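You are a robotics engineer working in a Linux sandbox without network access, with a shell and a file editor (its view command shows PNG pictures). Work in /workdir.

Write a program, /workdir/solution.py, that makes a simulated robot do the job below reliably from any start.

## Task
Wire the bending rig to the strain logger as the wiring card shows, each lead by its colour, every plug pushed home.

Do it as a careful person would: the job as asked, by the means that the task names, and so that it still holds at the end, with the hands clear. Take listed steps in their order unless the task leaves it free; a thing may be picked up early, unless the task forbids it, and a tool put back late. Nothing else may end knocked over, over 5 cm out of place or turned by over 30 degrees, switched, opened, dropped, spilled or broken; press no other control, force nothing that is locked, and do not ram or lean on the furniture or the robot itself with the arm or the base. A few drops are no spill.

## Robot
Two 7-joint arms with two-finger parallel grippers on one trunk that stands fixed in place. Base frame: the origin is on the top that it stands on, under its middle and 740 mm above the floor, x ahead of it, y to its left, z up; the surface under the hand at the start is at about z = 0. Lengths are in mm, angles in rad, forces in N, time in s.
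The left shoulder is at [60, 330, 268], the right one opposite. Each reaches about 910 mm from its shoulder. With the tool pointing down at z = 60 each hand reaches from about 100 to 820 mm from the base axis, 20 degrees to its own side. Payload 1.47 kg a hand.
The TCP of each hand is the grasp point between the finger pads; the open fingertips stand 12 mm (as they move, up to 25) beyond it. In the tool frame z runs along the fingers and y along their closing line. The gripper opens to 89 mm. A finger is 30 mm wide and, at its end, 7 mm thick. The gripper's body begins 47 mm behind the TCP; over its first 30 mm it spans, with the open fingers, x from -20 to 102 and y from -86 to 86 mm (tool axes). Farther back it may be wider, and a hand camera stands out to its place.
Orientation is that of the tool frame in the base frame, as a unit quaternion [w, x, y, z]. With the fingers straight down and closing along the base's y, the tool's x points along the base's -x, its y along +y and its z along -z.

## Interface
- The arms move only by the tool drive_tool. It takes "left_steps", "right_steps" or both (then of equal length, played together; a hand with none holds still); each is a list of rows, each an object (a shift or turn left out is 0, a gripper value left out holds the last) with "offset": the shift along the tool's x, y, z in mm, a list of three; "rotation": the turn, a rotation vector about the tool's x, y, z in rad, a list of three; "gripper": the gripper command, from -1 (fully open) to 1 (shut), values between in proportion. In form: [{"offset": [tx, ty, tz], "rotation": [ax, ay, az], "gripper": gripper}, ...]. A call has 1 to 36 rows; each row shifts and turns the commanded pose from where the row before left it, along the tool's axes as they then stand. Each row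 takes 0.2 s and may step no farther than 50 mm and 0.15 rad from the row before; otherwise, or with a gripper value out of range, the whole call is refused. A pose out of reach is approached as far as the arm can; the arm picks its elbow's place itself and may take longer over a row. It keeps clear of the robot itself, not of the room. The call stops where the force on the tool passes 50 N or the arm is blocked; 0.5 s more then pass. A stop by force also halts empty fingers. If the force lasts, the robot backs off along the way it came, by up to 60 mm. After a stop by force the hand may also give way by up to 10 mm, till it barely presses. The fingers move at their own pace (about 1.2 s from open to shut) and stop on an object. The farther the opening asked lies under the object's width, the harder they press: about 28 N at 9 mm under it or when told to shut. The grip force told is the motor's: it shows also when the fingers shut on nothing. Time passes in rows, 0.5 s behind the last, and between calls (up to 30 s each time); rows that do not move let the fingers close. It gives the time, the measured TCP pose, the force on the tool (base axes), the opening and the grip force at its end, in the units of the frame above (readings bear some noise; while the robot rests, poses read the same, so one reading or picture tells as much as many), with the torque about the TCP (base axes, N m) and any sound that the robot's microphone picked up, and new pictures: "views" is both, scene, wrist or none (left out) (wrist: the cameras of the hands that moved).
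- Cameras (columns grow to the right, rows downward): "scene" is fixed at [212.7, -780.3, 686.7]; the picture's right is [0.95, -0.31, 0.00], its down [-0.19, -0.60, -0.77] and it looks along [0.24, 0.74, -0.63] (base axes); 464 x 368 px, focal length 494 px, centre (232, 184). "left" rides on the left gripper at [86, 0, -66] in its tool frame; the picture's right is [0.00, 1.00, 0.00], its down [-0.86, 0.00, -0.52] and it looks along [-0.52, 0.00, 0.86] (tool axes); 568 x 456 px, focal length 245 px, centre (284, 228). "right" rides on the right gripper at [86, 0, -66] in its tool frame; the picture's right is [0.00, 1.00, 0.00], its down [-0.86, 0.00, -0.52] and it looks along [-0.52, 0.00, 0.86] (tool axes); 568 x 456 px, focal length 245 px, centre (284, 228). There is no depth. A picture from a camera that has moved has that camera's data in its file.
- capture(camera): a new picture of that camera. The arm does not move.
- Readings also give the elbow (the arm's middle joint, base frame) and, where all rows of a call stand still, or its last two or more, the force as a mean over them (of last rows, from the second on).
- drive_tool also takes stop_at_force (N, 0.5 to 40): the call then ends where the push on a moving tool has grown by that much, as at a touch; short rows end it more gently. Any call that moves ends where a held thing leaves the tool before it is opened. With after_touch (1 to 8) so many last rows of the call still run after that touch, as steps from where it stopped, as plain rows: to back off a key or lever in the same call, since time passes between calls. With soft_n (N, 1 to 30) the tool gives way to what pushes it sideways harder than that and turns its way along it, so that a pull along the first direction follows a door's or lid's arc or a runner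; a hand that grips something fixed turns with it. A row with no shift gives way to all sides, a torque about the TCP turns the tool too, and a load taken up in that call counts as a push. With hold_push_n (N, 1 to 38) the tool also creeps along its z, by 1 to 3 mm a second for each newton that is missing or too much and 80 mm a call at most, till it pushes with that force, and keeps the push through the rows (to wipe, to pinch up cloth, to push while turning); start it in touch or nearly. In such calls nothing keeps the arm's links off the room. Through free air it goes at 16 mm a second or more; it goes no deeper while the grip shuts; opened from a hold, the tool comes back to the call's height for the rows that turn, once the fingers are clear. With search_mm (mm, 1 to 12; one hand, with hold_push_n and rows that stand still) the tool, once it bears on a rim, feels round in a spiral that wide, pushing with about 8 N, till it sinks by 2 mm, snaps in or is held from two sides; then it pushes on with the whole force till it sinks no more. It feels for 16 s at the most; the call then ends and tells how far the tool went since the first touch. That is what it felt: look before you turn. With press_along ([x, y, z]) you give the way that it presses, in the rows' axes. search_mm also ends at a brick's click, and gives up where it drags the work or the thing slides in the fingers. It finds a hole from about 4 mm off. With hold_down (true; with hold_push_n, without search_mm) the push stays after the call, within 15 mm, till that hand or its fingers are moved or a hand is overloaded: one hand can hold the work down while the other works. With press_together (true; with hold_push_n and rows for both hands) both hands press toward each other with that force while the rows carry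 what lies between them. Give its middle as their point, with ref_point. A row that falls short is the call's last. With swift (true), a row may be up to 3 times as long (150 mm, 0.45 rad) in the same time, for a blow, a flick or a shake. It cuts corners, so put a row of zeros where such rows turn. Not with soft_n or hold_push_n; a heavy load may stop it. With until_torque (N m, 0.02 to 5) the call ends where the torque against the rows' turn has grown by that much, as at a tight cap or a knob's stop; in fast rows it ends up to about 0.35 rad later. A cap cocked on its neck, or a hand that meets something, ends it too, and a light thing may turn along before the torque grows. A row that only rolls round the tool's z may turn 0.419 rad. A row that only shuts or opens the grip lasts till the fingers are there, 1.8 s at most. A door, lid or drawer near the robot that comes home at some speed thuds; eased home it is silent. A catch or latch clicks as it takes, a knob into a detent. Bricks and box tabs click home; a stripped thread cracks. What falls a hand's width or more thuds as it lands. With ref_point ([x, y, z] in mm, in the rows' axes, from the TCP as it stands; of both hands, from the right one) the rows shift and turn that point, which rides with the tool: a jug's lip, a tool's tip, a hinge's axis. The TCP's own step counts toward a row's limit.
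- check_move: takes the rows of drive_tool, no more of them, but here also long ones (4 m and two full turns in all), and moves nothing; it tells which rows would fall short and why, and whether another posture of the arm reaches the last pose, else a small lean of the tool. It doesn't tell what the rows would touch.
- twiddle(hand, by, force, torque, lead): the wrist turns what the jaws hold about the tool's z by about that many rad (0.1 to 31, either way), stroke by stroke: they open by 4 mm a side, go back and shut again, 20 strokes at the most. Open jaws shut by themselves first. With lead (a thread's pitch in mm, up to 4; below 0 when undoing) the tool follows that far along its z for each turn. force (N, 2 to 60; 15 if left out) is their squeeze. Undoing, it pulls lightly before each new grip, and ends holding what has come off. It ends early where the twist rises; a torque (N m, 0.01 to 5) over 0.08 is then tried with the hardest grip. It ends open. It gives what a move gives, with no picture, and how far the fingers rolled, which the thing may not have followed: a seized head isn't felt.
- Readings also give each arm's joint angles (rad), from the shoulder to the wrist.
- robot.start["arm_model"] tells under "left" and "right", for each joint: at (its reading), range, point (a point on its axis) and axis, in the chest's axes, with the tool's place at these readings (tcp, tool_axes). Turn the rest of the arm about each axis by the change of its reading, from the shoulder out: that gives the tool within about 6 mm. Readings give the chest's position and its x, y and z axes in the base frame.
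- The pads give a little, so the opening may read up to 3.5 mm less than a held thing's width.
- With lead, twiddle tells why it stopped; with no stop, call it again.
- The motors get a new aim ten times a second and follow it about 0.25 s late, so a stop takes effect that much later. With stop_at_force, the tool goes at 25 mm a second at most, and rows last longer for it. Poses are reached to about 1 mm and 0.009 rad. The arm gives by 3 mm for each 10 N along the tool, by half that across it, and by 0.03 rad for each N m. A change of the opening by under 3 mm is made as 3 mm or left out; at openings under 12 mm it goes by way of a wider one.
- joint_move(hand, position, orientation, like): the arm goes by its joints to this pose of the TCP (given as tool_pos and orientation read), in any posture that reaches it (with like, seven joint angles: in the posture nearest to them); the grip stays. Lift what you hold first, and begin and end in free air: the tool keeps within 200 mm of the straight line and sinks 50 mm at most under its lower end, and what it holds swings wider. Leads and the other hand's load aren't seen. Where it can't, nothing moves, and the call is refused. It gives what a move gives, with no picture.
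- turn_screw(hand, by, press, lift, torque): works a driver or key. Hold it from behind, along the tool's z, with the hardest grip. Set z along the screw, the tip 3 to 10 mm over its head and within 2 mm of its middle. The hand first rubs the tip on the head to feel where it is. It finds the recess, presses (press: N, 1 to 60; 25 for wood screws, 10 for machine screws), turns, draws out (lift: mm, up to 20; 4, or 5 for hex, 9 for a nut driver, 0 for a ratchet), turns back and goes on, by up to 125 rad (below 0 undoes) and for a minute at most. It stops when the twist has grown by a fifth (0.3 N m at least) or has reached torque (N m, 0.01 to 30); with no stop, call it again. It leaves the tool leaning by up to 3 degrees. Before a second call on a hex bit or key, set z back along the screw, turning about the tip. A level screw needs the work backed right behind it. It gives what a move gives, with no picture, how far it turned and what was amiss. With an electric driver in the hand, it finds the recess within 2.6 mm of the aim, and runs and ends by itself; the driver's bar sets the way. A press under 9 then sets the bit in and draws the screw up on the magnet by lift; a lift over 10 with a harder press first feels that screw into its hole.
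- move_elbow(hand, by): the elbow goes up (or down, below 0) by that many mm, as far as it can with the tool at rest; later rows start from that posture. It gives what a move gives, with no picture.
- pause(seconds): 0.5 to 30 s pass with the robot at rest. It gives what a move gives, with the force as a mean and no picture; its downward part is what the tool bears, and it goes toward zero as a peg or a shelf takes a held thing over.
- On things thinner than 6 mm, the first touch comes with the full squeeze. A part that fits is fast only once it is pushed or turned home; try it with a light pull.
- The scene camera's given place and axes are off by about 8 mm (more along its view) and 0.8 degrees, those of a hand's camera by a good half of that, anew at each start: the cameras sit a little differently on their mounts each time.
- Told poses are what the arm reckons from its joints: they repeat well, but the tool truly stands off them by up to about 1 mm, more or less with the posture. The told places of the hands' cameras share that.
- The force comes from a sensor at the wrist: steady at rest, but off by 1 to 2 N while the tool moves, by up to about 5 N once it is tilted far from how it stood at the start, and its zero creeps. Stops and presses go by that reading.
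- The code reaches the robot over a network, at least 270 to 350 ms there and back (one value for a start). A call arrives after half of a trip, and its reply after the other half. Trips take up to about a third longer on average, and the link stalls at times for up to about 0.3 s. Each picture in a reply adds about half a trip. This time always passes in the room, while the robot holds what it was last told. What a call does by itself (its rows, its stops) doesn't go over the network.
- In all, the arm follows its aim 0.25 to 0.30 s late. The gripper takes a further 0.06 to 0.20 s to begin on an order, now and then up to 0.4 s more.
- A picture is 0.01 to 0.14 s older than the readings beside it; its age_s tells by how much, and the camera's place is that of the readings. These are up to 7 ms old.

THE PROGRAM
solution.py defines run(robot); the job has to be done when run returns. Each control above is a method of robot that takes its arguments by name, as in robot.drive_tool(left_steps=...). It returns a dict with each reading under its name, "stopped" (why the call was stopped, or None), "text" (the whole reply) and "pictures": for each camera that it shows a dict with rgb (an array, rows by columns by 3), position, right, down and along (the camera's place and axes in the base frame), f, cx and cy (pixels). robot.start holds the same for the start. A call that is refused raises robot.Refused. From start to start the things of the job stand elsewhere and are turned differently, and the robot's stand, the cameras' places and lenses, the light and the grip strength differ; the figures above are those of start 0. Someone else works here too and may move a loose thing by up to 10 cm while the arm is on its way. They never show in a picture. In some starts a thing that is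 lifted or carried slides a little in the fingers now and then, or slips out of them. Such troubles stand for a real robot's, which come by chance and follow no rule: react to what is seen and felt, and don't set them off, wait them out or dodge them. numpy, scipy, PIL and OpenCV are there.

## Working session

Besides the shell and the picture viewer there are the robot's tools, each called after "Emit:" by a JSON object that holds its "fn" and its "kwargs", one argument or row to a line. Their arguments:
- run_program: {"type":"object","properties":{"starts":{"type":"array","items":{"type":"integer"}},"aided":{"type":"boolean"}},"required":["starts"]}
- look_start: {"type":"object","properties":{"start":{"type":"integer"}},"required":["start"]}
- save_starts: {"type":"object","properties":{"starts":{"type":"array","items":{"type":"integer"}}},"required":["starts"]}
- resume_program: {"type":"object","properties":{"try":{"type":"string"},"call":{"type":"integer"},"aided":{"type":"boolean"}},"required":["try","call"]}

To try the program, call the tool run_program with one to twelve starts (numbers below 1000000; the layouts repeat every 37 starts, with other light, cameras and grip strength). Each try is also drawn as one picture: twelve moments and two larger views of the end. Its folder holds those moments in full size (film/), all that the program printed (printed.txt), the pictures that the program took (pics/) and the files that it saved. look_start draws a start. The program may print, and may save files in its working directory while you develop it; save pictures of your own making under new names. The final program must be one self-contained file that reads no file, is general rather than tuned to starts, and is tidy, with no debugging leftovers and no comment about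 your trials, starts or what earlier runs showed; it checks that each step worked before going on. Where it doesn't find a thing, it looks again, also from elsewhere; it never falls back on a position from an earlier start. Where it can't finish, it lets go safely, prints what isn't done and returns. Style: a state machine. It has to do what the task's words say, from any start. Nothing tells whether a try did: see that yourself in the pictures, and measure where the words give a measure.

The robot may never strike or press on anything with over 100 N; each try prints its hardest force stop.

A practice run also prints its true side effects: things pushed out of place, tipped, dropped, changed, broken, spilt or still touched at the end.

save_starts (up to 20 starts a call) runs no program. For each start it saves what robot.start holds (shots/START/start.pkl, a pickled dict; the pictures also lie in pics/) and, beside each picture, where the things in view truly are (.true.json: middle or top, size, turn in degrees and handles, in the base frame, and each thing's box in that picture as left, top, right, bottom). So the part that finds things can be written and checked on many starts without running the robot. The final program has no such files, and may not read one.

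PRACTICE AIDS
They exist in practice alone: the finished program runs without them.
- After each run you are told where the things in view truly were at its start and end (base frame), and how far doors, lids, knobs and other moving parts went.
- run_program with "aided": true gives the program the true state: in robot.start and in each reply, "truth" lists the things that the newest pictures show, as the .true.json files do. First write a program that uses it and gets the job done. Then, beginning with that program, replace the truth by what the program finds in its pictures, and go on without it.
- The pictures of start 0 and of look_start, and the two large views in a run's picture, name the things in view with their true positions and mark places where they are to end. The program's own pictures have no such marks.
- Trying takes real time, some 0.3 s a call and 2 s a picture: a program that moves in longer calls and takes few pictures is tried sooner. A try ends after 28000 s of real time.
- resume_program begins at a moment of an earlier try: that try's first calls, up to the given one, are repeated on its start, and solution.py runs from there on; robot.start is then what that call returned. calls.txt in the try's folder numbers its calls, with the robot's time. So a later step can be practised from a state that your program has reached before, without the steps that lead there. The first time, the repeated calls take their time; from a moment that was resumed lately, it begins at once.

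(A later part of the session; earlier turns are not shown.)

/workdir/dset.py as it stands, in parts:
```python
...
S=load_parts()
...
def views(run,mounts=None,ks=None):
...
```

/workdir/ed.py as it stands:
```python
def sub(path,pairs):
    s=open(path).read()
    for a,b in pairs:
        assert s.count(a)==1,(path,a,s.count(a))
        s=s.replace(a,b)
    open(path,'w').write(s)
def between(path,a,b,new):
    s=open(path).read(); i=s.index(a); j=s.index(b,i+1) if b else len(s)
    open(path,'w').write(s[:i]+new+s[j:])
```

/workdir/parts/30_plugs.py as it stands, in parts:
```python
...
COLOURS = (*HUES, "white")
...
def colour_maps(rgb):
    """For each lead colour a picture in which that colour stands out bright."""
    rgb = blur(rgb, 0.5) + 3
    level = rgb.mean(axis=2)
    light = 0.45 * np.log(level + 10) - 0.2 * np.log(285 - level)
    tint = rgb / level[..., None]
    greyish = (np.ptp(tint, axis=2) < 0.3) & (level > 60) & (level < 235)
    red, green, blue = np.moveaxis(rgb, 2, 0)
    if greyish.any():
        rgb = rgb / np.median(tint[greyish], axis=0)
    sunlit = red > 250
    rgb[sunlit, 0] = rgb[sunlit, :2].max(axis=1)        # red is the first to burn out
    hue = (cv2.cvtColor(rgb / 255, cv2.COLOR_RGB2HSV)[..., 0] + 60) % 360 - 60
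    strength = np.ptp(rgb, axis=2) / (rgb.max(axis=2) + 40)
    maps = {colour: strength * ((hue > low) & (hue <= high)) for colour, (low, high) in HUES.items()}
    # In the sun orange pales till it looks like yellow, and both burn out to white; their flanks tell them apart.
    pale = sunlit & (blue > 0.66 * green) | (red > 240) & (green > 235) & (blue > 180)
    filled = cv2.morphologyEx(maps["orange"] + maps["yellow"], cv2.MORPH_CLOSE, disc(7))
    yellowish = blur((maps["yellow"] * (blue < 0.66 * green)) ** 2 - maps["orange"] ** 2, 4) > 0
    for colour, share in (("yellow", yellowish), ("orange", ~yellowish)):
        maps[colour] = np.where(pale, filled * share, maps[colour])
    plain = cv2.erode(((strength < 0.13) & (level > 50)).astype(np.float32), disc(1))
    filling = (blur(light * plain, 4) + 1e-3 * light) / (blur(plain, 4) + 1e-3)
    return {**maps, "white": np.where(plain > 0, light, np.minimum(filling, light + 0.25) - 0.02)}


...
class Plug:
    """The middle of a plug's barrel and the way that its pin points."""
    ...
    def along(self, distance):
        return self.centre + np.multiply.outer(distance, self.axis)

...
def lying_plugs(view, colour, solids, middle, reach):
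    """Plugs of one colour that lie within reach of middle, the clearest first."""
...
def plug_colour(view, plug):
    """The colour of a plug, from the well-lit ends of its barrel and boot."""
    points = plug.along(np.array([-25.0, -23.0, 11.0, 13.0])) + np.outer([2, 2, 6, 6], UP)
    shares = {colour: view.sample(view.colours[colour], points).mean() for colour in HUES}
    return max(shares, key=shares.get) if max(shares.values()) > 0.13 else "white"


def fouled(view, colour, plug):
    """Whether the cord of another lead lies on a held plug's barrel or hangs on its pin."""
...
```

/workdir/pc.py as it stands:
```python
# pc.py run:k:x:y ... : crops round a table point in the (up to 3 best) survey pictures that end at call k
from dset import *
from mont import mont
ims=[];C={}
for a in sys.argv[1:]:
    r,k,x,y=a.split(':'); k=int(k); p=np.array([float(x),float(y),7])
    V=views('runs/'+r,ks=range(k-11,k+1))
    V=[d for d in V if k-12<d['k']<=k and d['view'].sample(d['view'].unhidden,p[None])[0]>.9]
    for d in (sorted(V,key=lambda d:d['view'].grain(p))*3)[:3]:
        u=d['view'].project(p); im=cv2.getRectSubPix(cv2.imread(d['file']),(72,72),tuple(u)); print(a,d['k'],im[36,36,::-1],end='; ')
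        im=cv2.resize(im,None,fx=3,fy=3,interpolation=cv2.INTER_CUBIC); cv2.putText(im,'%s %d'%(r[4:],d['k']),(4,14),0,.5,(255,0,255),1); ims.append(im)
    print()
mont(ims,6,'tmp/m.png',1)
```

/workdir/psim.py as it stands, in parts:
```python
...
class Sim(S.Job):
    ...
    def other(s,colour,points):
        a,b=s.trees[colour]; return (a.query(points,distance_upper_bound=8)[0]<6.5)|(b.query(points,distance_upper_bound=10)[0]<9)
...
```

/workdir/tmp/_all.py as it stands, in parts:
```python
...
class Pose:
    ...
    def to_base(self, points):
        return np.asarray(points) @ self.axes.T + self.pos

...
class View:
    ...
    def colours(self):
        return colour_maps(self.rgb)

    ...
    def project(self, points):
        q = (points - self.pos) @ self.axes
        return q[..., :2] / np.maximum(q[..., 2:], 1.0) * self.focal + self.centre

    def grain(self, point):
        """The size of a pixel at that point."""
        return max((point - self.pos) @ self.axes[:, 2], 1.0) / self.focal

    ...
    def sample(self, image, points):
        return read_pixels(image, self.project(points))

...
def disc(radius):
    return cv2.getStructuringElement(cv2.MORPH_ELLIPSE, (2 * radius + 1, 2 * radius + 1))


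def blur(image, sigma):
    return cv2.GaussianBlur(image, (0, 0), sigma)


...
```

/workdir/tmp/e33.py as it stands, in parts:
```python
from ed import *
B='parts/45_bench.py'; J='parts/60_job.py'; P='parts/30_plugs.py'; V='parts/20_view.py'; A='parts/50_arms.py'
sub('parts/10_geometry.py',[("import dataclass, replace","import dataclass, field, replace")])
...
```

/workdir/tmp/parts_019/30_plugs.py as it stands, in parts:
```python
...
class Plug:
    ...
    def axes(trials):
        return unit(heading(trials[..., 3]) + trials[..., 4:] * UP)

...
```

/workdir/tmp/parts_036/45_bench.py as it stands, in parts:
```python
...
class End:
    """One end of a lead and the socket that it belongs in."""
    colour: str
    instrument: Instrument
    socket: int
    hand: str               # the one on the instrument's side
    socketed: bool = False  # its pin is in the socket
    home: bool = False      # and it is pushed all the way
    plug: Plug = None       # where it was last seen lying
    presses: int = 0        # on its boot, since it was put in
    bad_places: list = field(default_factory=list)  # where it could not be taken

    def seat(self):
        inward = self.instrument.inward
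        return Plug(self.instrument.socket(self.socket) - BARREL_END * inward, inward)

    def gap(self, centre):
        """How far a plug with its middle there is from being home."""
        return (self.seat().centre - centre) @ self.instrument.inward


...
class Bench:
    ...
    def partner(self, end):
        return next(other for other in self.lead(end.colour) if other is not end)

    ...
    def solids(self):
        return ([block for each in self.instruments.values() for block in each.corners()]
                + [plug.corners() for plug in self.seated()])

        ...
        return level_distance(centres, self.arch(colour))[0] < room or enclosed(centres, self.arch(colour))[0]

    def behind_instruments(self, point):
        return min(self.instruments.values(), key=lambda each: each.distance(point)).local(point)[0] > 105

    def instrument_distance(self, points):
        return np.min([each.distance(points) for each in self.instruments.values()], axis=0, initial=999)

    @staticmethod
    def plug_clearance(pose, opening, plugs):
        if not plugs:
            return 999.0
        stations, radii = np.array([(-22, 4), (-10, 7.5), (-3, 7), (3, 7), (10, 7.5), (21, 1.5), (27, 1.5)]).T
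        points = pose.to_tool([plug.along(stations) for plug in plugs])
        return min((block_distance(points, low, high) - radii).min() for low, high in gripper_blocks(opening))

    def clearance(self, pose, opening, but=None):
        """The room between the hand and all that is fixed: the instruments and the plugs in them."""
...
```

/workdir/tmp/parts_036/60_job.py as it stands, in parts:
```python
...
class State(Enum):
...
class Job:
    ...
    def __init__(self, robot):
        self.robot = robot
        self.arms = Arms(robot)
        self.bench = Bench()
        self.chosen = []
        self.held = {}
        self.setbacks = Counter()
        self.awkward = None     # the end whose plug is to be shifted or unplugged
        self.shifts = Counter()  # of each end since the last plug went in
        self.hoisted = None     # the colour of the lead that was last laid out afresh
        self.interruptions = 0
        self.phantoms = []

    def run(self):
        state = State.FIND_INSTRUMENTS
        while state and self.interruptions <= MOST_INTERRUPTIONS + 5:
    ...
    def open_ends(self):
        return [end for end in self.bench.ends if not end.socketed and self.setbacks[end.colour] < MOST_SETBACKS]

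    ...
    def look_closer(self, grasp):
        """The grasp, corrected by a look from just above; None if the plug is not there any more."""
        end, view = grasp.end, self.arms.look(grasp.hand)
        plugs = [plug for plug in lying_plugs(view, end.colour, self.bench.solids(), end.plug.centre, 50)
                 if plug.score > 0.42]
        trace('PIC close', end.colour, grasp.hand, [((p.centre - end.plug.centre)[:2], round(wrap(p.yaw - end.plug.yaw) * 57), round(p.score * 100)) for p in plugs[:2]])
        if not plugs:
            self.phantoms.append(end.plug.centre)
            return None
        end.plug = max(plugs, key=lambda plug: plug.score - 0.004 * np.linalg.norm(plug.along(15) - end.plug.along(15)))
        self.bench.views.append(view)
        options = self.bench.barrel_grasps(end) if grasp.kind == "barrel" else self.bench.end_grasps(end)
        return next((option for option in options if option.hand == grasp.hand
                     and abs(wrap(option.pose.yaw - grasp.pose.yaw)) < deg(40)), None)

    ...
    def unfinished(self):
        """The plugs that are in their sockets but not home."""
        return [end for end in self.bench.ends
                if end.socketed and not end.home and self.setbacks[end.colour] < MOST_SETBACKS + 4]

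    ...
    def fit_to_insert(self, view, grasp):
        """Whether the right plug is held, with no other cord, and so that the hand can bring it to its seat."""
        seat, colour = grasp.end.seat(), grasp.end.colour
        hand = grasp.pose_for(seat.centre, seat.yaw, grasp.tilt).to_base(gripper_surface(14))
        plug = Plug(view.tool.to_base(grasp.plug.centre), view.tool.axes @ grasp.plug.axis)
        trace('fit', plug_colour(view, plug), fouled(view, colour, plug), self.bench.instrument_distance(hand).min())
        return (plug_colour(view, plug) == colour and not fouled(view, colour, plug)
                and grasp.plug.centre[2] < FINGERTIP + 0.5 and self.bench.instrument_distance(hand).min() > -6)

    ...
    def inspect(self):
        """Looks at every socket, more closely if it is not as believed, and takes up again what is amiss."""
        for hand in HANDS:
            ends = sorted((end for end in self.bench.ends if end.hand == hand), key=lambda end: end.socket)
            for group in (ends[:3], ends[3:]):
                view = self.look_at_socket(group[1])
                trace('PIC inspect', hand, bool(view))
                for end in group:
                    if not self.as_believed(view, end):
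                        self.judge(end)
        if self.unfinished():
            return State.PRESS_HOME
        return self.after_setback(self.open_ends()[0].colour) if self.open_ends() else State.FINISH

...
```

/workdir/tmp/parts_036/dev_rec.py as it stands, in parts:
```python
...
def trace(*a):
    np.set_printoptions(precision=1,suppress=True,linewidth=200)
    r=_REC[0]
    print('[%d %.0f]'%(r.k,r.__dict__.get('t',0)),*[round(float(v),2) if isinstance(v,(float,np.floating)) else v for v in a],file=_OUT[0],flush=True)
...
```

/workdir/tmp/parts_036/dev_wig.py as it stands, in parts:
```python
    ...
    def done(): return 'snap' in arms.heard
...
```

View /workdir/tmp/m.png

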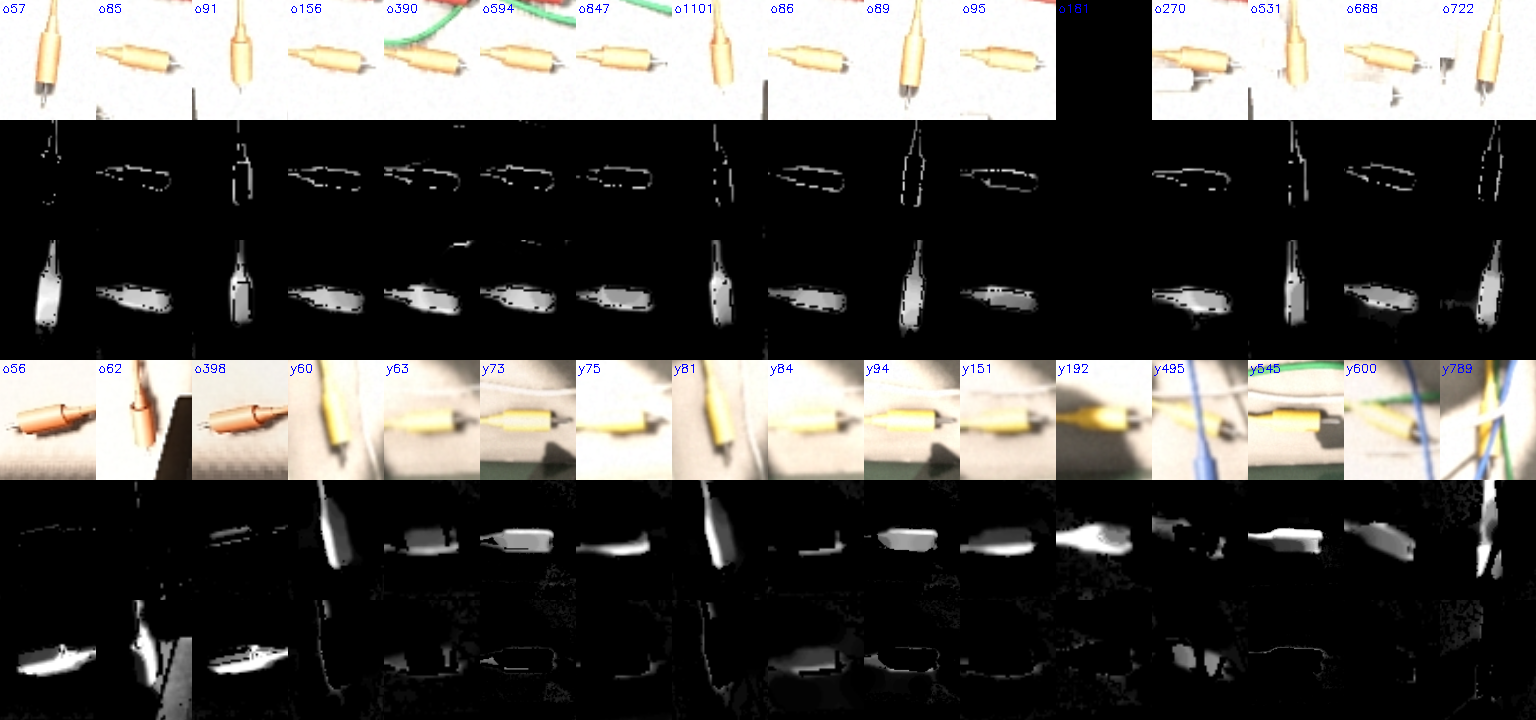

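```bash
cd /workdir && cp parts/30_plugs.py tmp/30_c.py && for v in '(maps["orange"] + maps["yellow"]) ** 2 * np.tanh((hue - 40) / 5) * ~pale, 5' '(maps["orange"] + maps["yellow"]) ** 2 * np.tanh((hue - 42) / 5) * ~pale, 6' '(maps["yellow"] * (blue < 0.7 * green)) ** 2 - maps["orange"] ** 2, 6' '(maps["yellow"] * (blue < 0.72 * green)) ** 3 - maps["orange"] ** 3, 5' '(maps["yellow"] * (blue < 0.75 * green)) ** 3 - maps["orange"] ** 3, 5' ; do cp tmp/30_c.py parts/30_plugs.py; python3 - "$v" <<'E'
import sys,re
p='/workdir/parts/30_plugs.py'; s=open(p).read()
s=re.sub(r'yellowish = blur\(.*\) > 0',lambda m:'yellowish = blur(%s) > 0'%sys.argv[1],s); open(p,'w').write(s)
E
echo "$v"; python3 t_pale.py; done
```

```text
(maps["orange"] + maps["yellow"]) ** 2 * np.tanh((hue - 40) / 5) * ~pale, 5
orange 57:67/0 85:51/0 91:59/0 156:57/0 390:48/0 594:56/0 847:64/0 1101:57/0 86:32/0 89:38/0 95:35/0 181:0/0 270:65/0 531:58/0 688:38/0 722:39/0 56:69/0 62:62/0 398:69/0
yellow 60:54/0 63:55/0 73:63/0 75:0/0 81:55/0 84:50/0 94:60/0 151:49/0 192:66/0 495:59/0 545:63/0 600:52/0 789:0/0 821:51/0 1140:48/0
(maps["orange"] + maps["yellow"]) ** 2 * np.tanh((hue - 42) / 5) * ~pale, 6
orange 57:70/0 85:60/0 91:64/0 156:59/0 390:50/0 594:68/0 847:67/0 1101:66/0 86:43/0 89:49/0 95:44/0 181:0/0 270:65/0 531:58/0 688:52/0 722:41/0 56:69/0 62:62/0 398:69/0
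yellow 60:54/0 63:55/0 73:63/0 75:0/0 81:55/0 84:46/0 94:60/0 151:49/0 192:66/0 495:59/0 545:63/0 600:52/0 789:0/0 821:51/0 1140:48/0
(maps["yellow"] * (blue < 0.7 * green)) ** 2 - maps["orange"] ** 2, 6
orange 57:70/0 85:69/0 91:55/0 156:67/0 390:52/0 594:68/0 847:67/0 1101:66/0 86:58/0 89:59/0 95:0/39 181:0/0 270:65/0 531:58/0 688:62/0 722:67/0 56:69/0 62:62/0 398:69/0
yellow 60:54/0 63:55/0 73:66/0 75:0/0 81:55/0 84:50/0 94:59/0 151:50/0 192:66/0 495:0/0 545:63/0 600:52/0 789:0/0 821:51/0 1140:48/0
(maps["yellow"] * (blue < 0.72 * green)) ** 3 - maps["orange"] ** 3, 5
orange 57:70/0 85:48/41 91:0/44 156:52/40 390:50/0 594:53/0 847:52/44 1101:66/0 86:55/0 89:0/61 95:0/46 181:0/0 270:65/0 531:55/0 688:62/0 722:0/51 56:69/0 62:62/0 398:69/0
yellow 60:54/0 63:55/0 73:65/0 75:0/0 81:55/0 84:50/0 94:63/0 151:49/0 192:66/0 495:59/0 545:63/0 600:52/0 789:0/0 821:51/0 1140:49/0
(maps["yellow"] * (blue < 0.75 * green)) ** 3 - maps["orange"] ** 3, 5
orange 57:70/0 85:0/51 91:0/52 156:0/59 390:0/52 594:0/55 847:0/51 1101:52/0 86:0/55 89:0/65 95:0/48 181:0/0 270:0/53 531:0/49 688:0/47 722:0/60 56:69/0 62:62/0 398:69/0
yellow 60:54/0 63:55/0 73:63/0 75:0/0 81:55/0 84:50/0 94:61/0 151:49/0 192:66/0 495:59/0 545:63/0 600:52/0 789:0/0 821:51/0 1140:49/0
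```

```bash
cd /workdir && cp tmp/30_c.py parts/30_plugs.py && python3 - <<'E'
from ed import sub
sub('/workdir/parts/30_plugs.py',[('''(blue < 0.66 * green)) ** 2 - maps["orange"] ** 2, 4)''','''(blue < 0.68 * green)) ** 2 - maps["orange"] ** 2, 6)'''),('sunlit & (blue > 0.66 * green)','sunlit & (blue > 0.68 * green)')])
E
python3 t_pale.py; cat > t_heldsun.py <<'E'
import os; os.environ['OMP_NUM_THREADS']=os.environ['OPENBLAS_NUM_THREADS']='1'
from dset import *
from multiprocessing import Pool
def one(r):
    cv2.setNumThreads(1); H={}; out=[]; last=None
    for l in open(r+'/out.txt'):
        m=re.match(r'\[(\d+) \d+\] PIC held (\w+) \w+ .* seen \[(.*?)\] (\S+) (\S+)',l)
        if m: last=H[int(m[1])]=[m[2],np.array(m[3].split(),float),np.radians(float(m[4])),float(m[5]),None]
        m=re.match(r'\[(\d+) \d+\] fit (\w+) (\w+)',l)
        if m: last[4]=(m[2],m[3]=='True')
    for d in views(r,ks=set(H)):
        c,ce,pi,sc,old=H[d['k']]; v=d['view']
        plug=S.Plug(v.tool.to_base(ce),v.tool.axes@np.array([-np.cos(pi),0,np.sin(pi)]))
        x,y=v.project(plug.centre).astype(int); crop=v.rgb[y-70:y+70,x-50:x+50]
        pts=plug.along(np.array([-25.,-23,11,13]))+np.outer([2,2,6,6],S.UP)
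        out.append(dict(r=r[5:],k=d['k'],c=c,sc=sc,old=old,new=(S.plug_colour(v,plug),bool(S.fouled(v,c,plug))),sun=v.sample(v.rgb,pts)[:,0].mean(),crop=crop.astype(np.uint8),sh={h:float(v.sample(v.colours[h],pts).mean()) for h in S.HUES}))
    return out
if __name__=='__main__':
    O=sum(Pool(2).map(one,[r for r in sorted(glob.glob('runs/%s_*'%sys.argv[1])) if os.path.exists(r+'/cal.pkl')],1),[]); print(len(O))
    for o in O:
        if o['new']!=(o['c'],False) or o['old'] and o['old']!=o['new']: print(o['r'],o['k'],o['c'],o['old'],o['new'])
    rows=[]
    for c in ('yellow','orange','red','white'):
        L=sorted([o for o in O if o['c']==c],key=lambda o:-o['sun'])[:14]
        print(c,[(round(100*o['sh'].get(c,0)),round(100*max(s for h,s in o['sh'].items() if h!=c)),round(100*o['sc'])) for o in L])
        rows.append(np.hstack([o['crop'] for o in L]))
    cv2.imwrite('tmp/m.png',np.vstack(rows)[...,::-1])
E
time python3 t_heldsun.py '03[2-7]'
```

```text
orange 57:70/0 85:69/0 91:64/0 156:67/0 390:52/0 594:68/0 847:67/0 1101:66/0 86:58/0 89:61/0 95:54/0 181:0/0 270:65/0 531:58/0 688:62/0 722:67/0 56:69/0 62:62/0 398:69/0
yellow 60:54/0 63:54/0 73:66/0 75:0/0 81:55/0 84:45/0 94:60/0 151:50/0 192:65/0 495:0/24 545:63/0 600:51/0 789:0/0 821:51/0 1140:48/0
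634
032_start38 830 orange ('orange', True) ('orange', True)
032_start38 1048 yellow ('yellow', True) ('yellow', True)
032_start49 963 red ('red', False) ('red', True)
033_start45 337 green ('green', True) ('green', True)
035_start3717 278 white ('white', False) ('white', True)
yellow [(51, 0, 55), (58, 0, 65), (51, 0, 60), (55, 0, 60), (47, 0, 60), (54, 0, 58), (50, 0, 58), (59, 0, 60), (58, 0, 56), (59, 0, 61), (58, 0, 66), (59, 0, 57), (57, 0, 62), (61, 0, 67)]
orange [(45, 0, 52), (56, 0, 61), (53, 0, 54), (52, 0, 56), (58, 0, 64), (57, 0, 60), (57, 0, 59), (59, 0, 54), (56, 0, 61), (55, 0, 57), (56, 0, 46), (54, 0, 51), (53, 0, 54), (55, 0, 62)]
red [(43, 0, 54), (50, 0, 55), (50, 0, 56), (50, 0, 57), (50, 0, 55), (49, 0, 52), (48, 0, 55), (48, 0, 58), (50, 0, 51), (50, 0, 52), (49, 0, 62), (48, 0, 59), (47, 0, 53), (48, 0, 59)]
white [(0, 1, 61), (0, 2, 53), (0, 4, 48), (0, 2, 54), (0, 2, 52), (0, 2, 53), (0, 4, 54), (0, 1, 54), (0, 3, 45), (0, 4, 58), (0, 1, 63), (0, 2, 61), (0, 3, 58), (0, 1, 56)]
real	0m42.951s
user	1m18.750s
sys	0m4.297s
```

View /workdir/tmp/m.png

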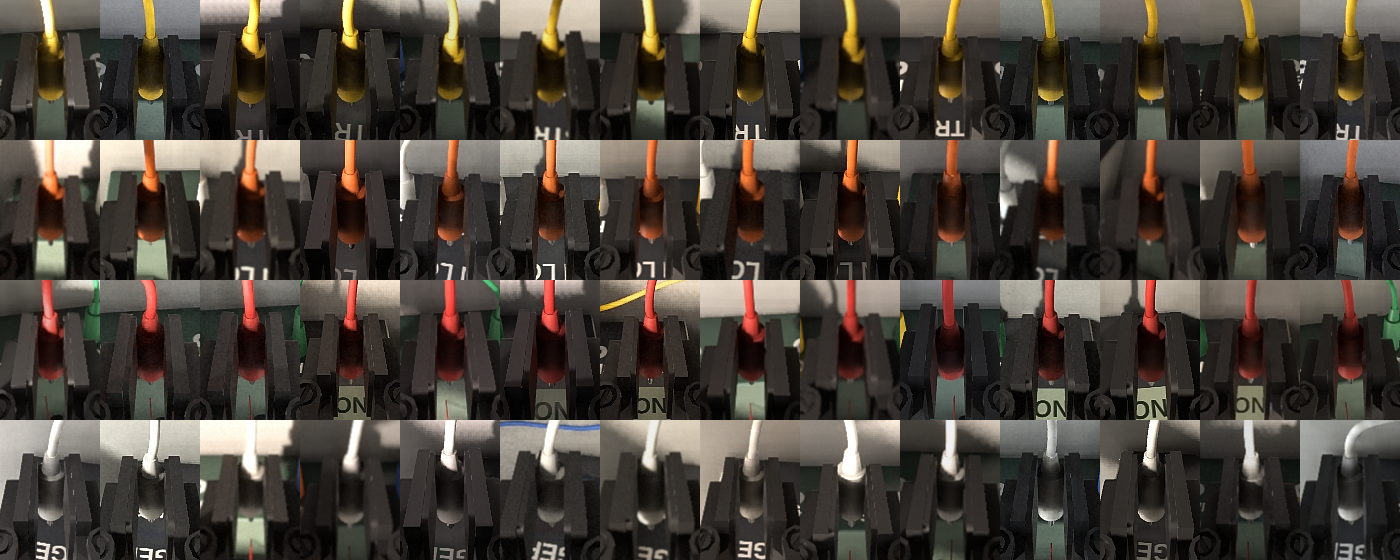

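```bash
cd /workdir && grep -A1 '^\[963 .*PIC held' runs/032_start49/out.txt | cut -c1-260; grep -A1 '^\[278 .*PIC held' runs/035_start3717/out.txt | cut -c1-260; python3 - <<'E'
from t_surv import *
for r,k in (('runs/032_start49',963),('runs/035_start3717',278)):
    v=views(r,ks={k})[0]['view']; old=OLD(v.rgb)
    print({c:float(np.abs(old[c]-v.colours[c])[200:420,240:330].max()) for c in S.HUES})
E
cat t_insp.py; python3 pc.py 032_start49:963:284:300 035_start3717:278:284:300
```

```text
[963 2110] PIC held red left track True [ 1.6 -0.8  0. ] hold [-6.9 -0.  20.9] seen [-8.4 -0.4 17.8] 6.43 0.52 gap 13.5 
[963 2110] fit red False 7.61
[278 560] PIC held white left track True [-0.9 -0.1  0. ] hold [-6.3  0.  20.5] seen [-4.9  0.6 21.3] -6.56 0.53 gap 13.6 
[278 560] fit white False 5.83
{'red': 0.0, 'orange': 0.0, 'yellow': 0.0, 'green': 0.0, 'blue': 0.0}
{'red': 0.0, 'orange': 0.0, 'yellow': 0.0, 'green': 0.0, 'blue': 0.0}
from dset import *
import time
def setup(r):
    V=views(r); I=insts(r)
    kc=[d['k'] for d in V if d['tag'].startswith('card')][0]
    for h,i in zip(S.HANDS,I):
        vs=[d['view'] for d in V if d['hand']==h and 0<d['k']<kc][-7:]
        i.labels=S.label_pictures(vs,i)
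    return V,dict(zip(S.HANDS,I))
SOCK=dict(green=(0,1),red=(1,0),yellow=(2,3),blue=(3,2),white=(4,5),orange=(5,4))
if __name__=='__main__':
  for r in sys.argv[1:]:
    V,I=setup(r)
    for d in V:
        if d['tag']=='inspect':
            i=I[d['hand']]; v=d['view']; old=i.place; t=time.time()
            j=S.Instrument(i.kind,i.place+[60,-70,.1],i.labels); ok2=S.relocate(v,j,[]); t=time.time()-t
            ok=S.track(v,i,[]) or S.relocate(v,i,[])*2
            out=[]
            for c,s in SOCK.items():
                e=S.End(c,i,s[d['hand']=='right'],d['hand'])
                if abs(e.seat().centre[1]-v.pos[1])<70:
                    p=S.socketed_plug(v,c,e.seat()); out.append('%s %.1f %.2f'%(c[0],(e.seat().centre-p.centre)@p.axis,p.score) if p else c[0]+' -')
            print(r[-2:],d['k'],ok,(i.place-old)*[1,1,57],ok2,(j.place-i.place)*[1,1,57],'%.1f'%t,out)

    n=0
    for d in V:
        if d['tag'].startswith('held') and n<5:
            n+=1; i=I[d['hand']]; v=d['view']; js=[S.Instrument(i.kind,i.place+o,i.labels) for o in ([60,-70,.1],[-40,50,-.1])]
            print(d['k'],[(S.relocate(v,j,range(6)),j.place*[1,1,57]) for j in js])

Traceback (most recent call last):
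  File "/workdir/pc.py", line 13, in <module>
    mont(ims,6,'tmp/m.png',1)
    ~~~~^^^^^^^^^^^^^^^^^^^^^
  File "/workdir/mont.py", line 4, in mont
    h=max(i.shape[0] for i in ims); w=max(i.shape[1] for i in ims)
ValueError: max() iterable argument is empty
```

View /workdir/tmp/m.png

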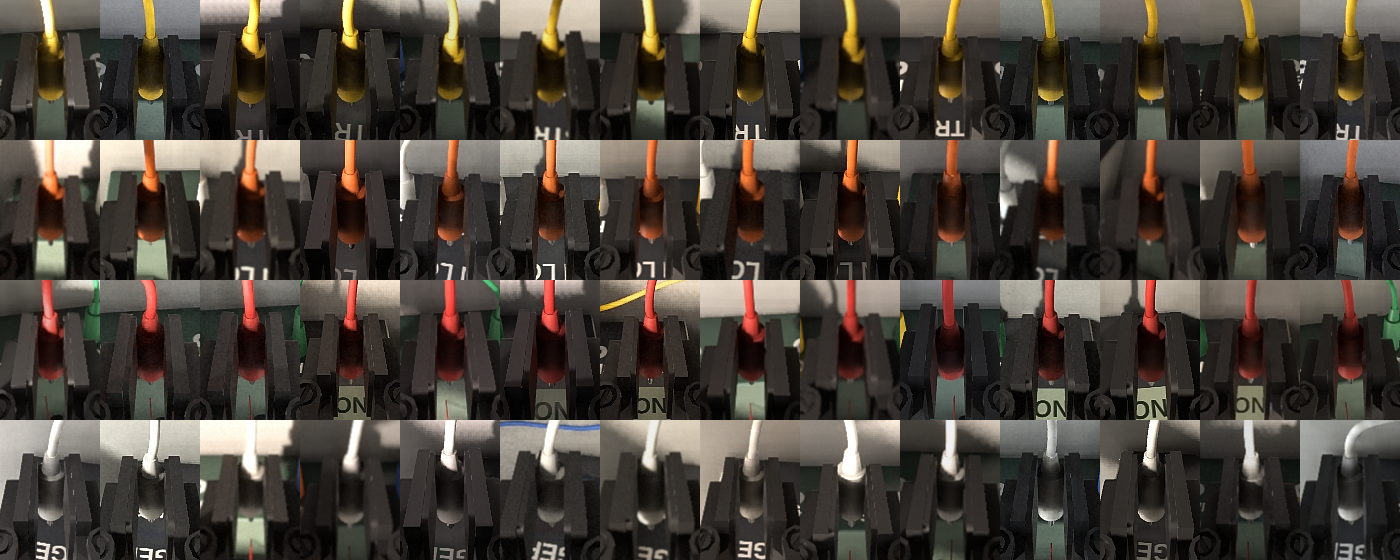

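```bash
cd /workdir && python3 - <<'E'
from dset import *
ims=[]
for r,k,c,ce,pi in (('runs/032_start49',963,'red',[-8.4,-.4,17.8],6.43),('runs/035_start3717',278,'white',[-4.9,.6,21.3],-6.56)):
    v=views(r,ks={k})[0]['view']; pi=np.radians(pi)
    plug=S.Plug(v.tool.to_base(np.array(ce)),v.tool.axes@np.array([-np.cos(pi),0,np.sin(pi)]))
    _, sideways, down = v.tool.axes.T
    across = np.linspace(-5, 5, 9)[:, None]
    barrel, pin = (plug.along(np.arange(*s))[:, None] + across * sideways for s in ((-14, 14), (16, 29)))
    barrel, pin = barrel - np.sqrt(49 - across ** 2) * down, pin - 3 * down
    rgb = v.sample(v.rgb, barrel); level = rgb.mean(axis=-1)
    print(c,((np.ptp(rgb, axis=-1) < 0.22 * rgb.max(axis=-1)) & (level > 1.3 * np.median(level))).mean(),{h:[round(float((v.sample(v.colours[h],p)>.22).mean()),2) for p in (barrel,pin)] for h in S.HUES})
    x,y=v.project(plug.centre).astype(int); ims.append(cv2.resize(v.rgb[y-60:y+60,x-60:x+60,::-1],None,fx=3,fy=3))
cv2.imwrite('tmp/m.png',np.hstack(ims))
E
```

```text
red 0.15476190476190477 {'red': [0.54, 0.0], 'orange': [0.0, 0.0], 'yellow': [0.0, 0.0], 'green': [0.0, 0.0], 'blue': [0.0, 0.0]}
white 0.30952380952380953 {'red': [0.0, 0.0], 'orange': [0.0, 0.0], 'yellow': [0.0, 0.0], 'green': [0.0, 0.0], 'blue': [0.0, 0.09]}[ WARN:0@0.824] global loadsave.cpp:1063 imwrite_ Unsupported depth image for selected encoder is fallbacked to CV_8U.
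```

View /workdir/tmp/m.png

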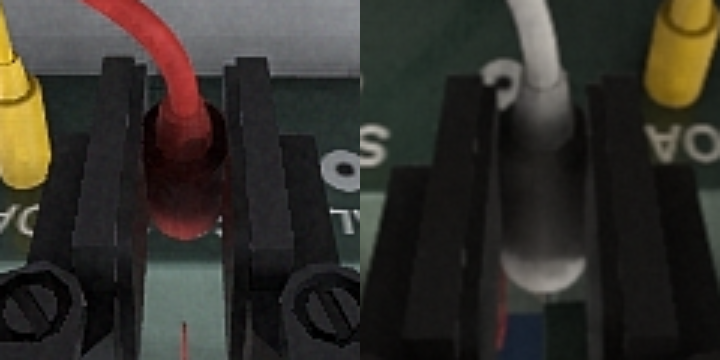

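```bash
cd /workdir && python3 - <<'E'
from ed import sub
sub('parts/45_bench.py',[('''    presses: int = 0        # on its boot, since it was put in
''','''    presses: int = 0        # on its boot, since it was put in
    fouls: int = 0          # how often another cord seemed to be caught with it
''')])
sub('parts/60_job.py',[
('''        self.phantoms = []

''','''        self.phantoms = []
        self.second_round = False

'''),
('''        plugs = [plug for plug in lying_plugs(view, end.colour, self.bench.solids(), end.plug.centre, 50)
                 if plug.score > 0.42]
''','''        other = self.bench.partner(end).plug
        plugs = [plug for plug in lying_plugs(view, end.colour, self.bench.solids(), end.plug.centre, 50)
                 if plug.score > 0.42 and not (other and np.linalg.norm(plug.centre - other.centre) < 12)]
'''),
('''        return (plug_colour(view, plug) == colour and not fouled(view, colour, plug)
''','''        caught = grasp.end.fouls < 3 and fouled(view, colour, plug)     # what shows every time is a reflection
        grasp.end.fouls += caught
        return (plug_colour(view, plug) == colour and not caught
'''),
('''        if self.unfinished():
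            return State.PRESS_HOME
        return self.after_setback''','''        if not (self.unfinished() or self.open_ends() or self.second_round):
            self.begin_second_round()
        if self.unfinished():
            return State.PRESS_HOME
        return self.after_setback'''),
('''    @staticmethod
    def as_believed''','''    def begin_second_round(self):
        """Gives the leads that were given up one more chance, now that the others are done."""
        self.second_round = True
        self.setbacks = Counter(dict.fromkeys(COLOURS, 3))
        self.shifts.clear()
        trace('second round', [(e.colour, e.hand) for e in self.bench.ends if not e.home])

    @staticmethod
    def as_believed'''),
])
E
sed -n 9,36p parts/30_plugs.py; python3 t_surv.py > tmp/surv.txt; head -1 tmp/surv.txt; python3 - <<'E'
L=[eval(l) for l in open('/workdir/tmp/surv.txt').read().splitlines()[1:]]
print('worse'); [print(*o) for o in L if o[5]<o[4]]
print('better'); [print(*o) for o in L if o[5]>o[4] and o[5]>.5]
E
```

```text
def colour_maps(rgb):
    """For each lead colour a picture in which that colour stands out bright."""
    rgb = blur(rgb, 0.5) + 3
    level = rgb.mean(axis=2)
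    light = 0.45 * np.log(level + 10) - 0.2 * np.log(285 - level)
    tint = rgb / level[..., None]
    greyish = (np.ptp(tint, axis=2) < 0.3) & (level > 60) & (level < 235)
    red, green, blue = np.moveaxis(rgb, 2, 0)
    if greyish.any():
        rgb = rgb / np.median(tint[greyish], axis=0)
    sunlit = red > 250
    rgb[sunlit, 0] = rgb[sunlit, :2].max(axis=1)        # red is the first to burn out
    hue = (cv2.cvtColor(rgb / 255, cv2.COLOR_RGB2HSV)[..., 0] + 60) % 360 - 60
    strength = np.ptp(rgb, axis=2) / (rgb.max(axis=2) + 40)
    maps = {colour: strength * ((hue > low) & (hue <= high)) for colour, (low, high) in HUES.items()}
    # In the sun orange pales till it looks like yellow, and both burn out to white; their flanks tell them apart.
    pale = sunlit & (blue > 0.68 * green) | (red > 240) & (green > 235) & (blue > 180)
    filled = cv2.morphologyEx(maps["orange"] + maps["yellow"], cv2.MORPH_CLOSE, disc(7))
    yellowish = blur((maps["yellow"] * (blue < 0.68 * green)) ** 2 - maps["orange"] ** 2, 6) > 0
    for colour, share in (("yellow", yellowish), ("orange", ~yellowish)):
        maps[colour] = np.where(pale, filled * share, maps[colour])
    plain = cv2.erode(((strength < 0.13) & (level > 50)).astype(np.float32), disc(1))
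    filling = (blur(light * plain, 4) + 1e-3 * light) / (blur(plain, 4) + 1e-3)
    return {**maps, "white": np.where(plain > 0, light, np.minimum(filling, light + 0.25) - 0.02)}


@dataclass
822 0.6287104622871046 0.6528953771289538
worse
032_start38 789 orange [235, -134] 0.47 0.36
032_start45 223 yellow [391, -197] 0.46 0.38
032_start45 390 orange [339, 308] 0.63 0.52
037_start271282 504 yellow [327, -108] 0.46 0.0
037_start402776 54 yellow [399, 67] 0.46 0.24
037_start402776 78 yellow [407, -212] 0.68 0.6
037_start402776 550 yellow [489, 193] 0.63 0.0
037_start600017 54 yellow [402, 138] 0.46 0.0
037_start600017 122 orange [282, 266] 0.79 0.45
037_start74013 495 yellow [269, 29] 0.5 0.0
037_start74013 821 yellow [237, -10] 0.49 0.4
better
032_start38 853 orange [280, -188] 0.0 0.53
032_start38 861 orange [297, -199] 0.59 0.76
032_start38 887 orange [295, -197] 0.67 0.77
032_start38 1188 yellow [456, -174] 0.47 0.54
032_start45 651 orange [340, 303] 0.0 0.7
032_start45 667 orange [339, 302] 0.58 0.67
032_start45 1019 orange [340, 304] 0.65 0.74
032_start47 85 yellow [401, -170] 0.6 0.75
032_start47 468 yellow [447, -164] 0.62 0.72
033_start45 57 orange [343, 298] 0.65 0.74
033_start45 89 orange [345, 300] 0.0 0.6
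033_start45 168 orange [344, 298] 0.6 0.73
033_start45 361 orange [345, 298] 0.0 0.67
033_start45 515 orange [344, 297] 0.62 0.72
033_start45 722 orange [344, 294] 0.0 0.66
033_start53 56 orange [241, -385] 0.51 0.7
033_start53 62 orange [241, -384] 0.0 0.61
033_start53 65 orange [242, -383] 0.59 0.74
033_start53 87 orange [243, -385] 0.61 0.76
033_start53 398 orange [242, -381] 0.59 0.7
033_start53 482 orange [241, -383] 0.55 0.64
033_start53 504 orange [255, -405] 0.55 0.73
035_start3720 74 yellow [395, -103] 0.0 0.55
035_start3720 97 yellow [395, -105] 0.44 0.52
037_start402776 54 yellow [398, 312] 0.56 0.69
037_start402776 202 yellow [407, -214] 0.54 0.66
037_start402776 363 yellow [462, -179] 0.55 0.64
037_start74013 60 yellow [300, 110] 0.0 0.54
037_start74013 63 yellow [301, 111] 0.0 0.54
037_start74013 73 yellow [300, 110] 0.0 0.67
037_start74013 81 yellow [300, 110] 0.0 0.55
037_start74013 135 yellow [300, 110] 0.0 0.57
037_start74013 192 yellow [304, 58] 0.0 0.65
037_start74013 426 yellow [281, 69] 0.53 0.61
037_start74013 495 yellow [276, 55] 0.0 0.53
037_start74013 600 yellow [254, 57] 0.0 0.51
037_start74013 1374 yellow [233, -28] 0.0 0.56
037_start74013 1392 yellow [275, 154] 0.0 0.52
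037_start74013 1400 yellow [236, -66] 0.0 0.56
```

```bash
cd /workdir && cat > t_crop.py <<'E'
from t_surv import *
cols=[]
for a in sys.argv[1:]:
    r,k,x,y=a.split(':'); v=views('runs/'+r,ks={int(k)})[0]['view']; P=np.array([float(x),float(y),7]); x,y=v.project(P); z=2*v.grain(P); M=np.array([[z,0,90-z*x],[0,z,90-z*y]]); old=OLD(v.rgb)
    ims=[v.rgb[...,::-1]]+[np.dstack([0*m['yellow'],m['yellow']*700,m['orange']*700]) for m in(old,v.colours)]
    cols.append(np.vstack([cv2.warpAffine(np.clip(i,0,255).astype(np.uint8),M,(180,180)) for i in ims]))
cv2.imwrite('tmp/m.png',np.hstack(cols))
E
python3 t_crop.py 037_start402776:550:489:193 037_start600017:122:282:266 032_start38:853:280:-188 035_start3720:74:395:-103 037_start74013:1374:233:-28 037_start74013:1392:275:154 037_start74013:1400:236:-66
```

```text
(no output)
```

View /workdir/tmp/m.png

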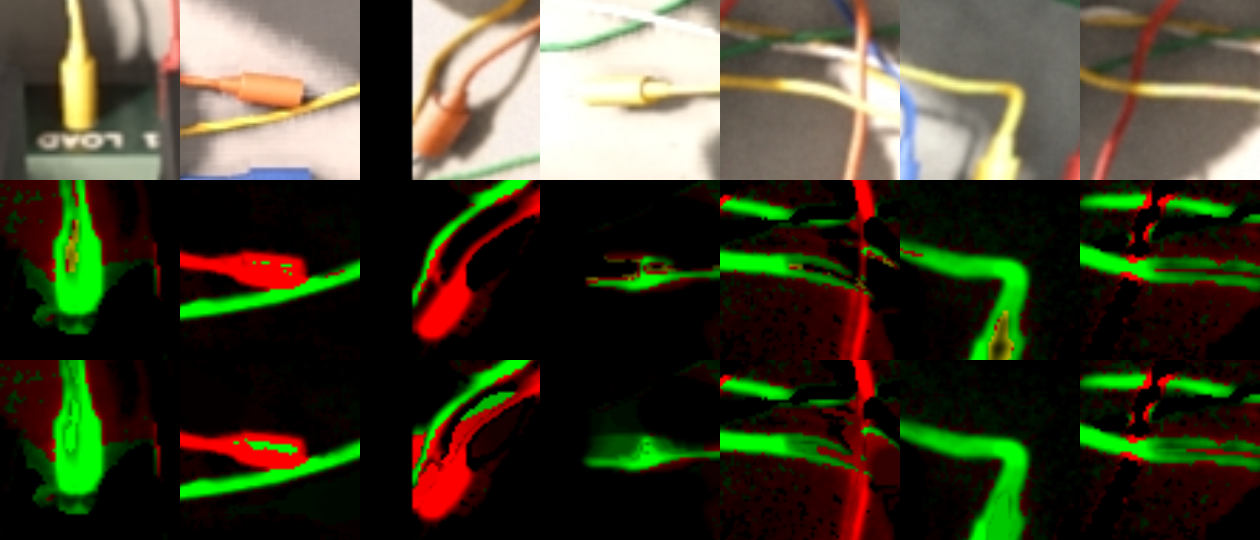

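```bash
cd /workdir && python3 - <<'E'
from ed import between
between('parts/30_plugs.py','''    filled = cv2.morph''','''    plain = cv2.erode''','''    bleached = pale & (blur(maps["orange"] ** 2 - (maps["yellow"] * (blue < 0.68 * green)) ** 2, 6) > 0)
    for colour, image in (("orange", maps["orange"] + maps["yellow"] * bleached),
                          ("yellow", maps["yellow"] * ~bleached)):
        maps[colour] = np.where(pale, cv2.morphologyEx(image, cv2.MORPH_CLOSE, disc(7)), image)
''')
E
python3 t_pale.py; python3 t_close.py d | grep 'yellow\|orange\|white'; python3 t_surv.py > tmp/surv.txt; head -1 tmp/surv.txt; python3 - <<'E'
L=[eval(l) for l in open('/workdir/tmp/surv.txt').read().splitlines()[1:]]
print('worse'); [print(*o) for o in L if o[5]<o[4]]
print('better',len([o for o in L if o[5]>o[4] and o[5]>.5]))
E
python3 t_crop.py 037_start402776:550:489:193 037_start600017:122:282:266 032_start38:853:280:-188 035_start3720:74:395:-103 037_start74013:1374:233:-28 037_start74013:1392:275:154 037_start74013:1400:236:-66
```

```text
orange 57:69/0 85:68/53 91:57/55 156:66/62 390:51/57 594:67/60 847:65/58 1101:65/48 86:57/57 89:61/71 95:51/45 181:0/0 270:65/58 531:55/49 688:62/57 722:59/69 56:69/0 62:62/0 398:67/0
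yellow 60:54/0 63:55/0 73:63/0 75:0/0 81:55/0 84:52/0 94:60/0 151:50/0 192:65/0 495:0/25 545:63/0 600:52/0 789:0/0 821:51/0 1140:50/0
shade orange 38 ['0.79', '0.82', '0.85', '0.86'] below .45: 0 as other []
shade yellow 47 ['0.74', '0.82', '0.85', '0.86'] below .45: 0 as other []
shade white 48 ['0.66', '0.69', '0.75', '0.80'] below .45: 0 as other []
sunny orange 12 ['0.72', '0.73', '0.78', '0.84'] below .45: 0 as other [0.0, 0.0, 0.0, 0.0, 0.0]
sunny yellow 26 ['0.60', '0.63', '0.78', '0.82'] below .45: 0 as other [0.0, 0.0, 0.0, 0.0, 0.0]
sunny white 31 ['0.00', '0.42', '0.69', '0.78'] below .45: 2 as other [0.47, 0.43, 0.4, 0.37, 0.36]
887 0.6146674182638107 0.6464712514092448
worse
032_start38 789 orange [235, -134] 0.47 0.37
032_start45 223 yellow [391, -197] 0.46 0.37
032_start45 390 orange [339, 308] 0.63 0.51
037_start271282 504 yellow [327, -108] 0.46 0.0
037_start402776 54 yellow [399, 67] 0.46 0.24
037_start402776 78 yellow [407, -212] 0.68 0.6
037_start402776 550 yellow [489, 193] 0.63 0.0
037_start600017 54 yellow [402, 138] 0.46 0.0
037_start600017 122 orange [282, 266] 0.79 0.32
037_start74013 84 yellow [307, 47] 0.49 0.4
037_start74013 495 yellow [269, 29] 0.5 0.0
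037_start74013 600 yellow [223, -41] 0.46 0.37
037_start74013 821 yellow [237, -10] 0.49 0.4
better 53
```

View /workdir/tmp/m.png

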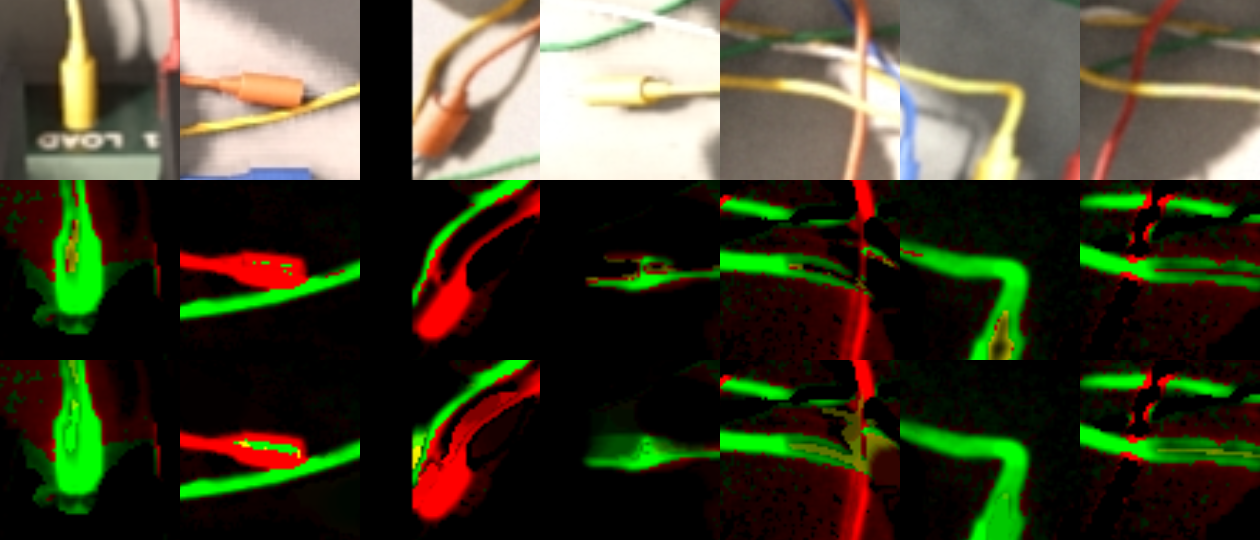

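```bash
cd /workdir && python3 - <<'E'
from ed import between
between('parts/30_plugs.py','''    pale = sunlit''','''    plain = cv2.erode''','''    pale = sunlit & (blue > 0.63 * green) | (red > 240) & (green > 235) & (blue > 180)
    warm = maps["orange"] + maps["yellow"]
    yellowish = blur((maps["yellow"] * (blue < 0.68 * green) * (hue > 39)) ** 2 - maps["orange"] ** 2, 5) > 0
    for colour, share in (("yellow", yellowish), ("orange", ~yellowish)):
        image = np.where(pale, warm * share, maps[colour])
        maps[colour] = np.where(pale & share, cv2.morphologyEx(image, cv2.MORPH_CLOSE, disc(7)), image)
''')
E
python3 t_pale.py; python3 t_close.py d | grep 'yellow\|orange\|white'; python3 t_surv.py > tmp/surv.txt; head -1 tmp/surv.txt; python3 - <<'E'
L=[eval(l) for l in open('/workdir/tmp/surv.txt').read().splitlines()[1:]]
print('worse'); [print(*o) for o in L if o[5]<o[4]]
print('better',len([o for o in L if o[5]>o[4] and o[5]>.5]))
E
python3 t_crop.py 037_start402776:550:489:193 037_start600017:122:282:266 032_start38:853:280:-188 035_start3720:74:395:-103 037_start74013:1374:233:-28 037_start74013:1392:275:154 037_start74013:1400:236:-66
```

```text
orange 57:69/0 85:68/0 91:57/0 156:66/0 390:51/0 594:67/0 847:65/0 1101:65/0 86:57/0 89:61/0 95:51/0 181:0/0 270:65/0 531:55/0 688:62/0 722:67/0 56:69/0 62:62/0 398:67/0
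yellow 60:54/0 63:54/0 73:66/0 75:0/0 81:55/0 84:41/0 94:59/0 151:49/0 192:66/0 495:0/23 545:63/0 600:51/0 789:0/0 821:51/0 1140:47/0
shade orange 38 ['0.78', '0.82', '0.85', '0.86'] below .45: 0 as other []
shade yellow 47 ['0.74', '0.82', '0.85', '0.86'] below .45: 0 as other []
shade white 48 ['0.66', '0.69', '0.75', '0.80'] below .45: 0 as other []
sunny orange 12 ['0.72', '0.73', '0.78', '0.84'] below .45: 0 as other [0.0, 0.0, 0.0, 0.0, 0.0]
sunny yellow 26 ['0.59', '0.64', '0.78', '0.82'] below .45: 0 as other [0.0, 0.0, 0.0, 0.0, 0.0]
sunny white 31 ['0.00', '0.42', '0.69', '0.78'] below .45: 2 as other [0.47, 0.43, 0.4, 0.37, 0.36]
805 0.6303975155279503 0.6525093167701863
worse
032_start38 789 orange [235, -134] 0.47 0.37
032_start45 390 orange [339, 308] 0.63 0.51
037_start271282 504 yellow [327, -108] 0.46 0.0
037_start402776 54 yellow [399, 67] 0.46 0.24
037_start402776 78 yellow [407, -212] 0.68 0.61
037_start402776 289 yellow [473, -178] 0.58 0.49
037_start402776 550 yellow [489, 193] 0.63 0.0
037_start600017 54 yellow [402, 138] 0.46 0.0
037_start74013 821 yellow [237, -10] 0.49 0.4
better 39
```

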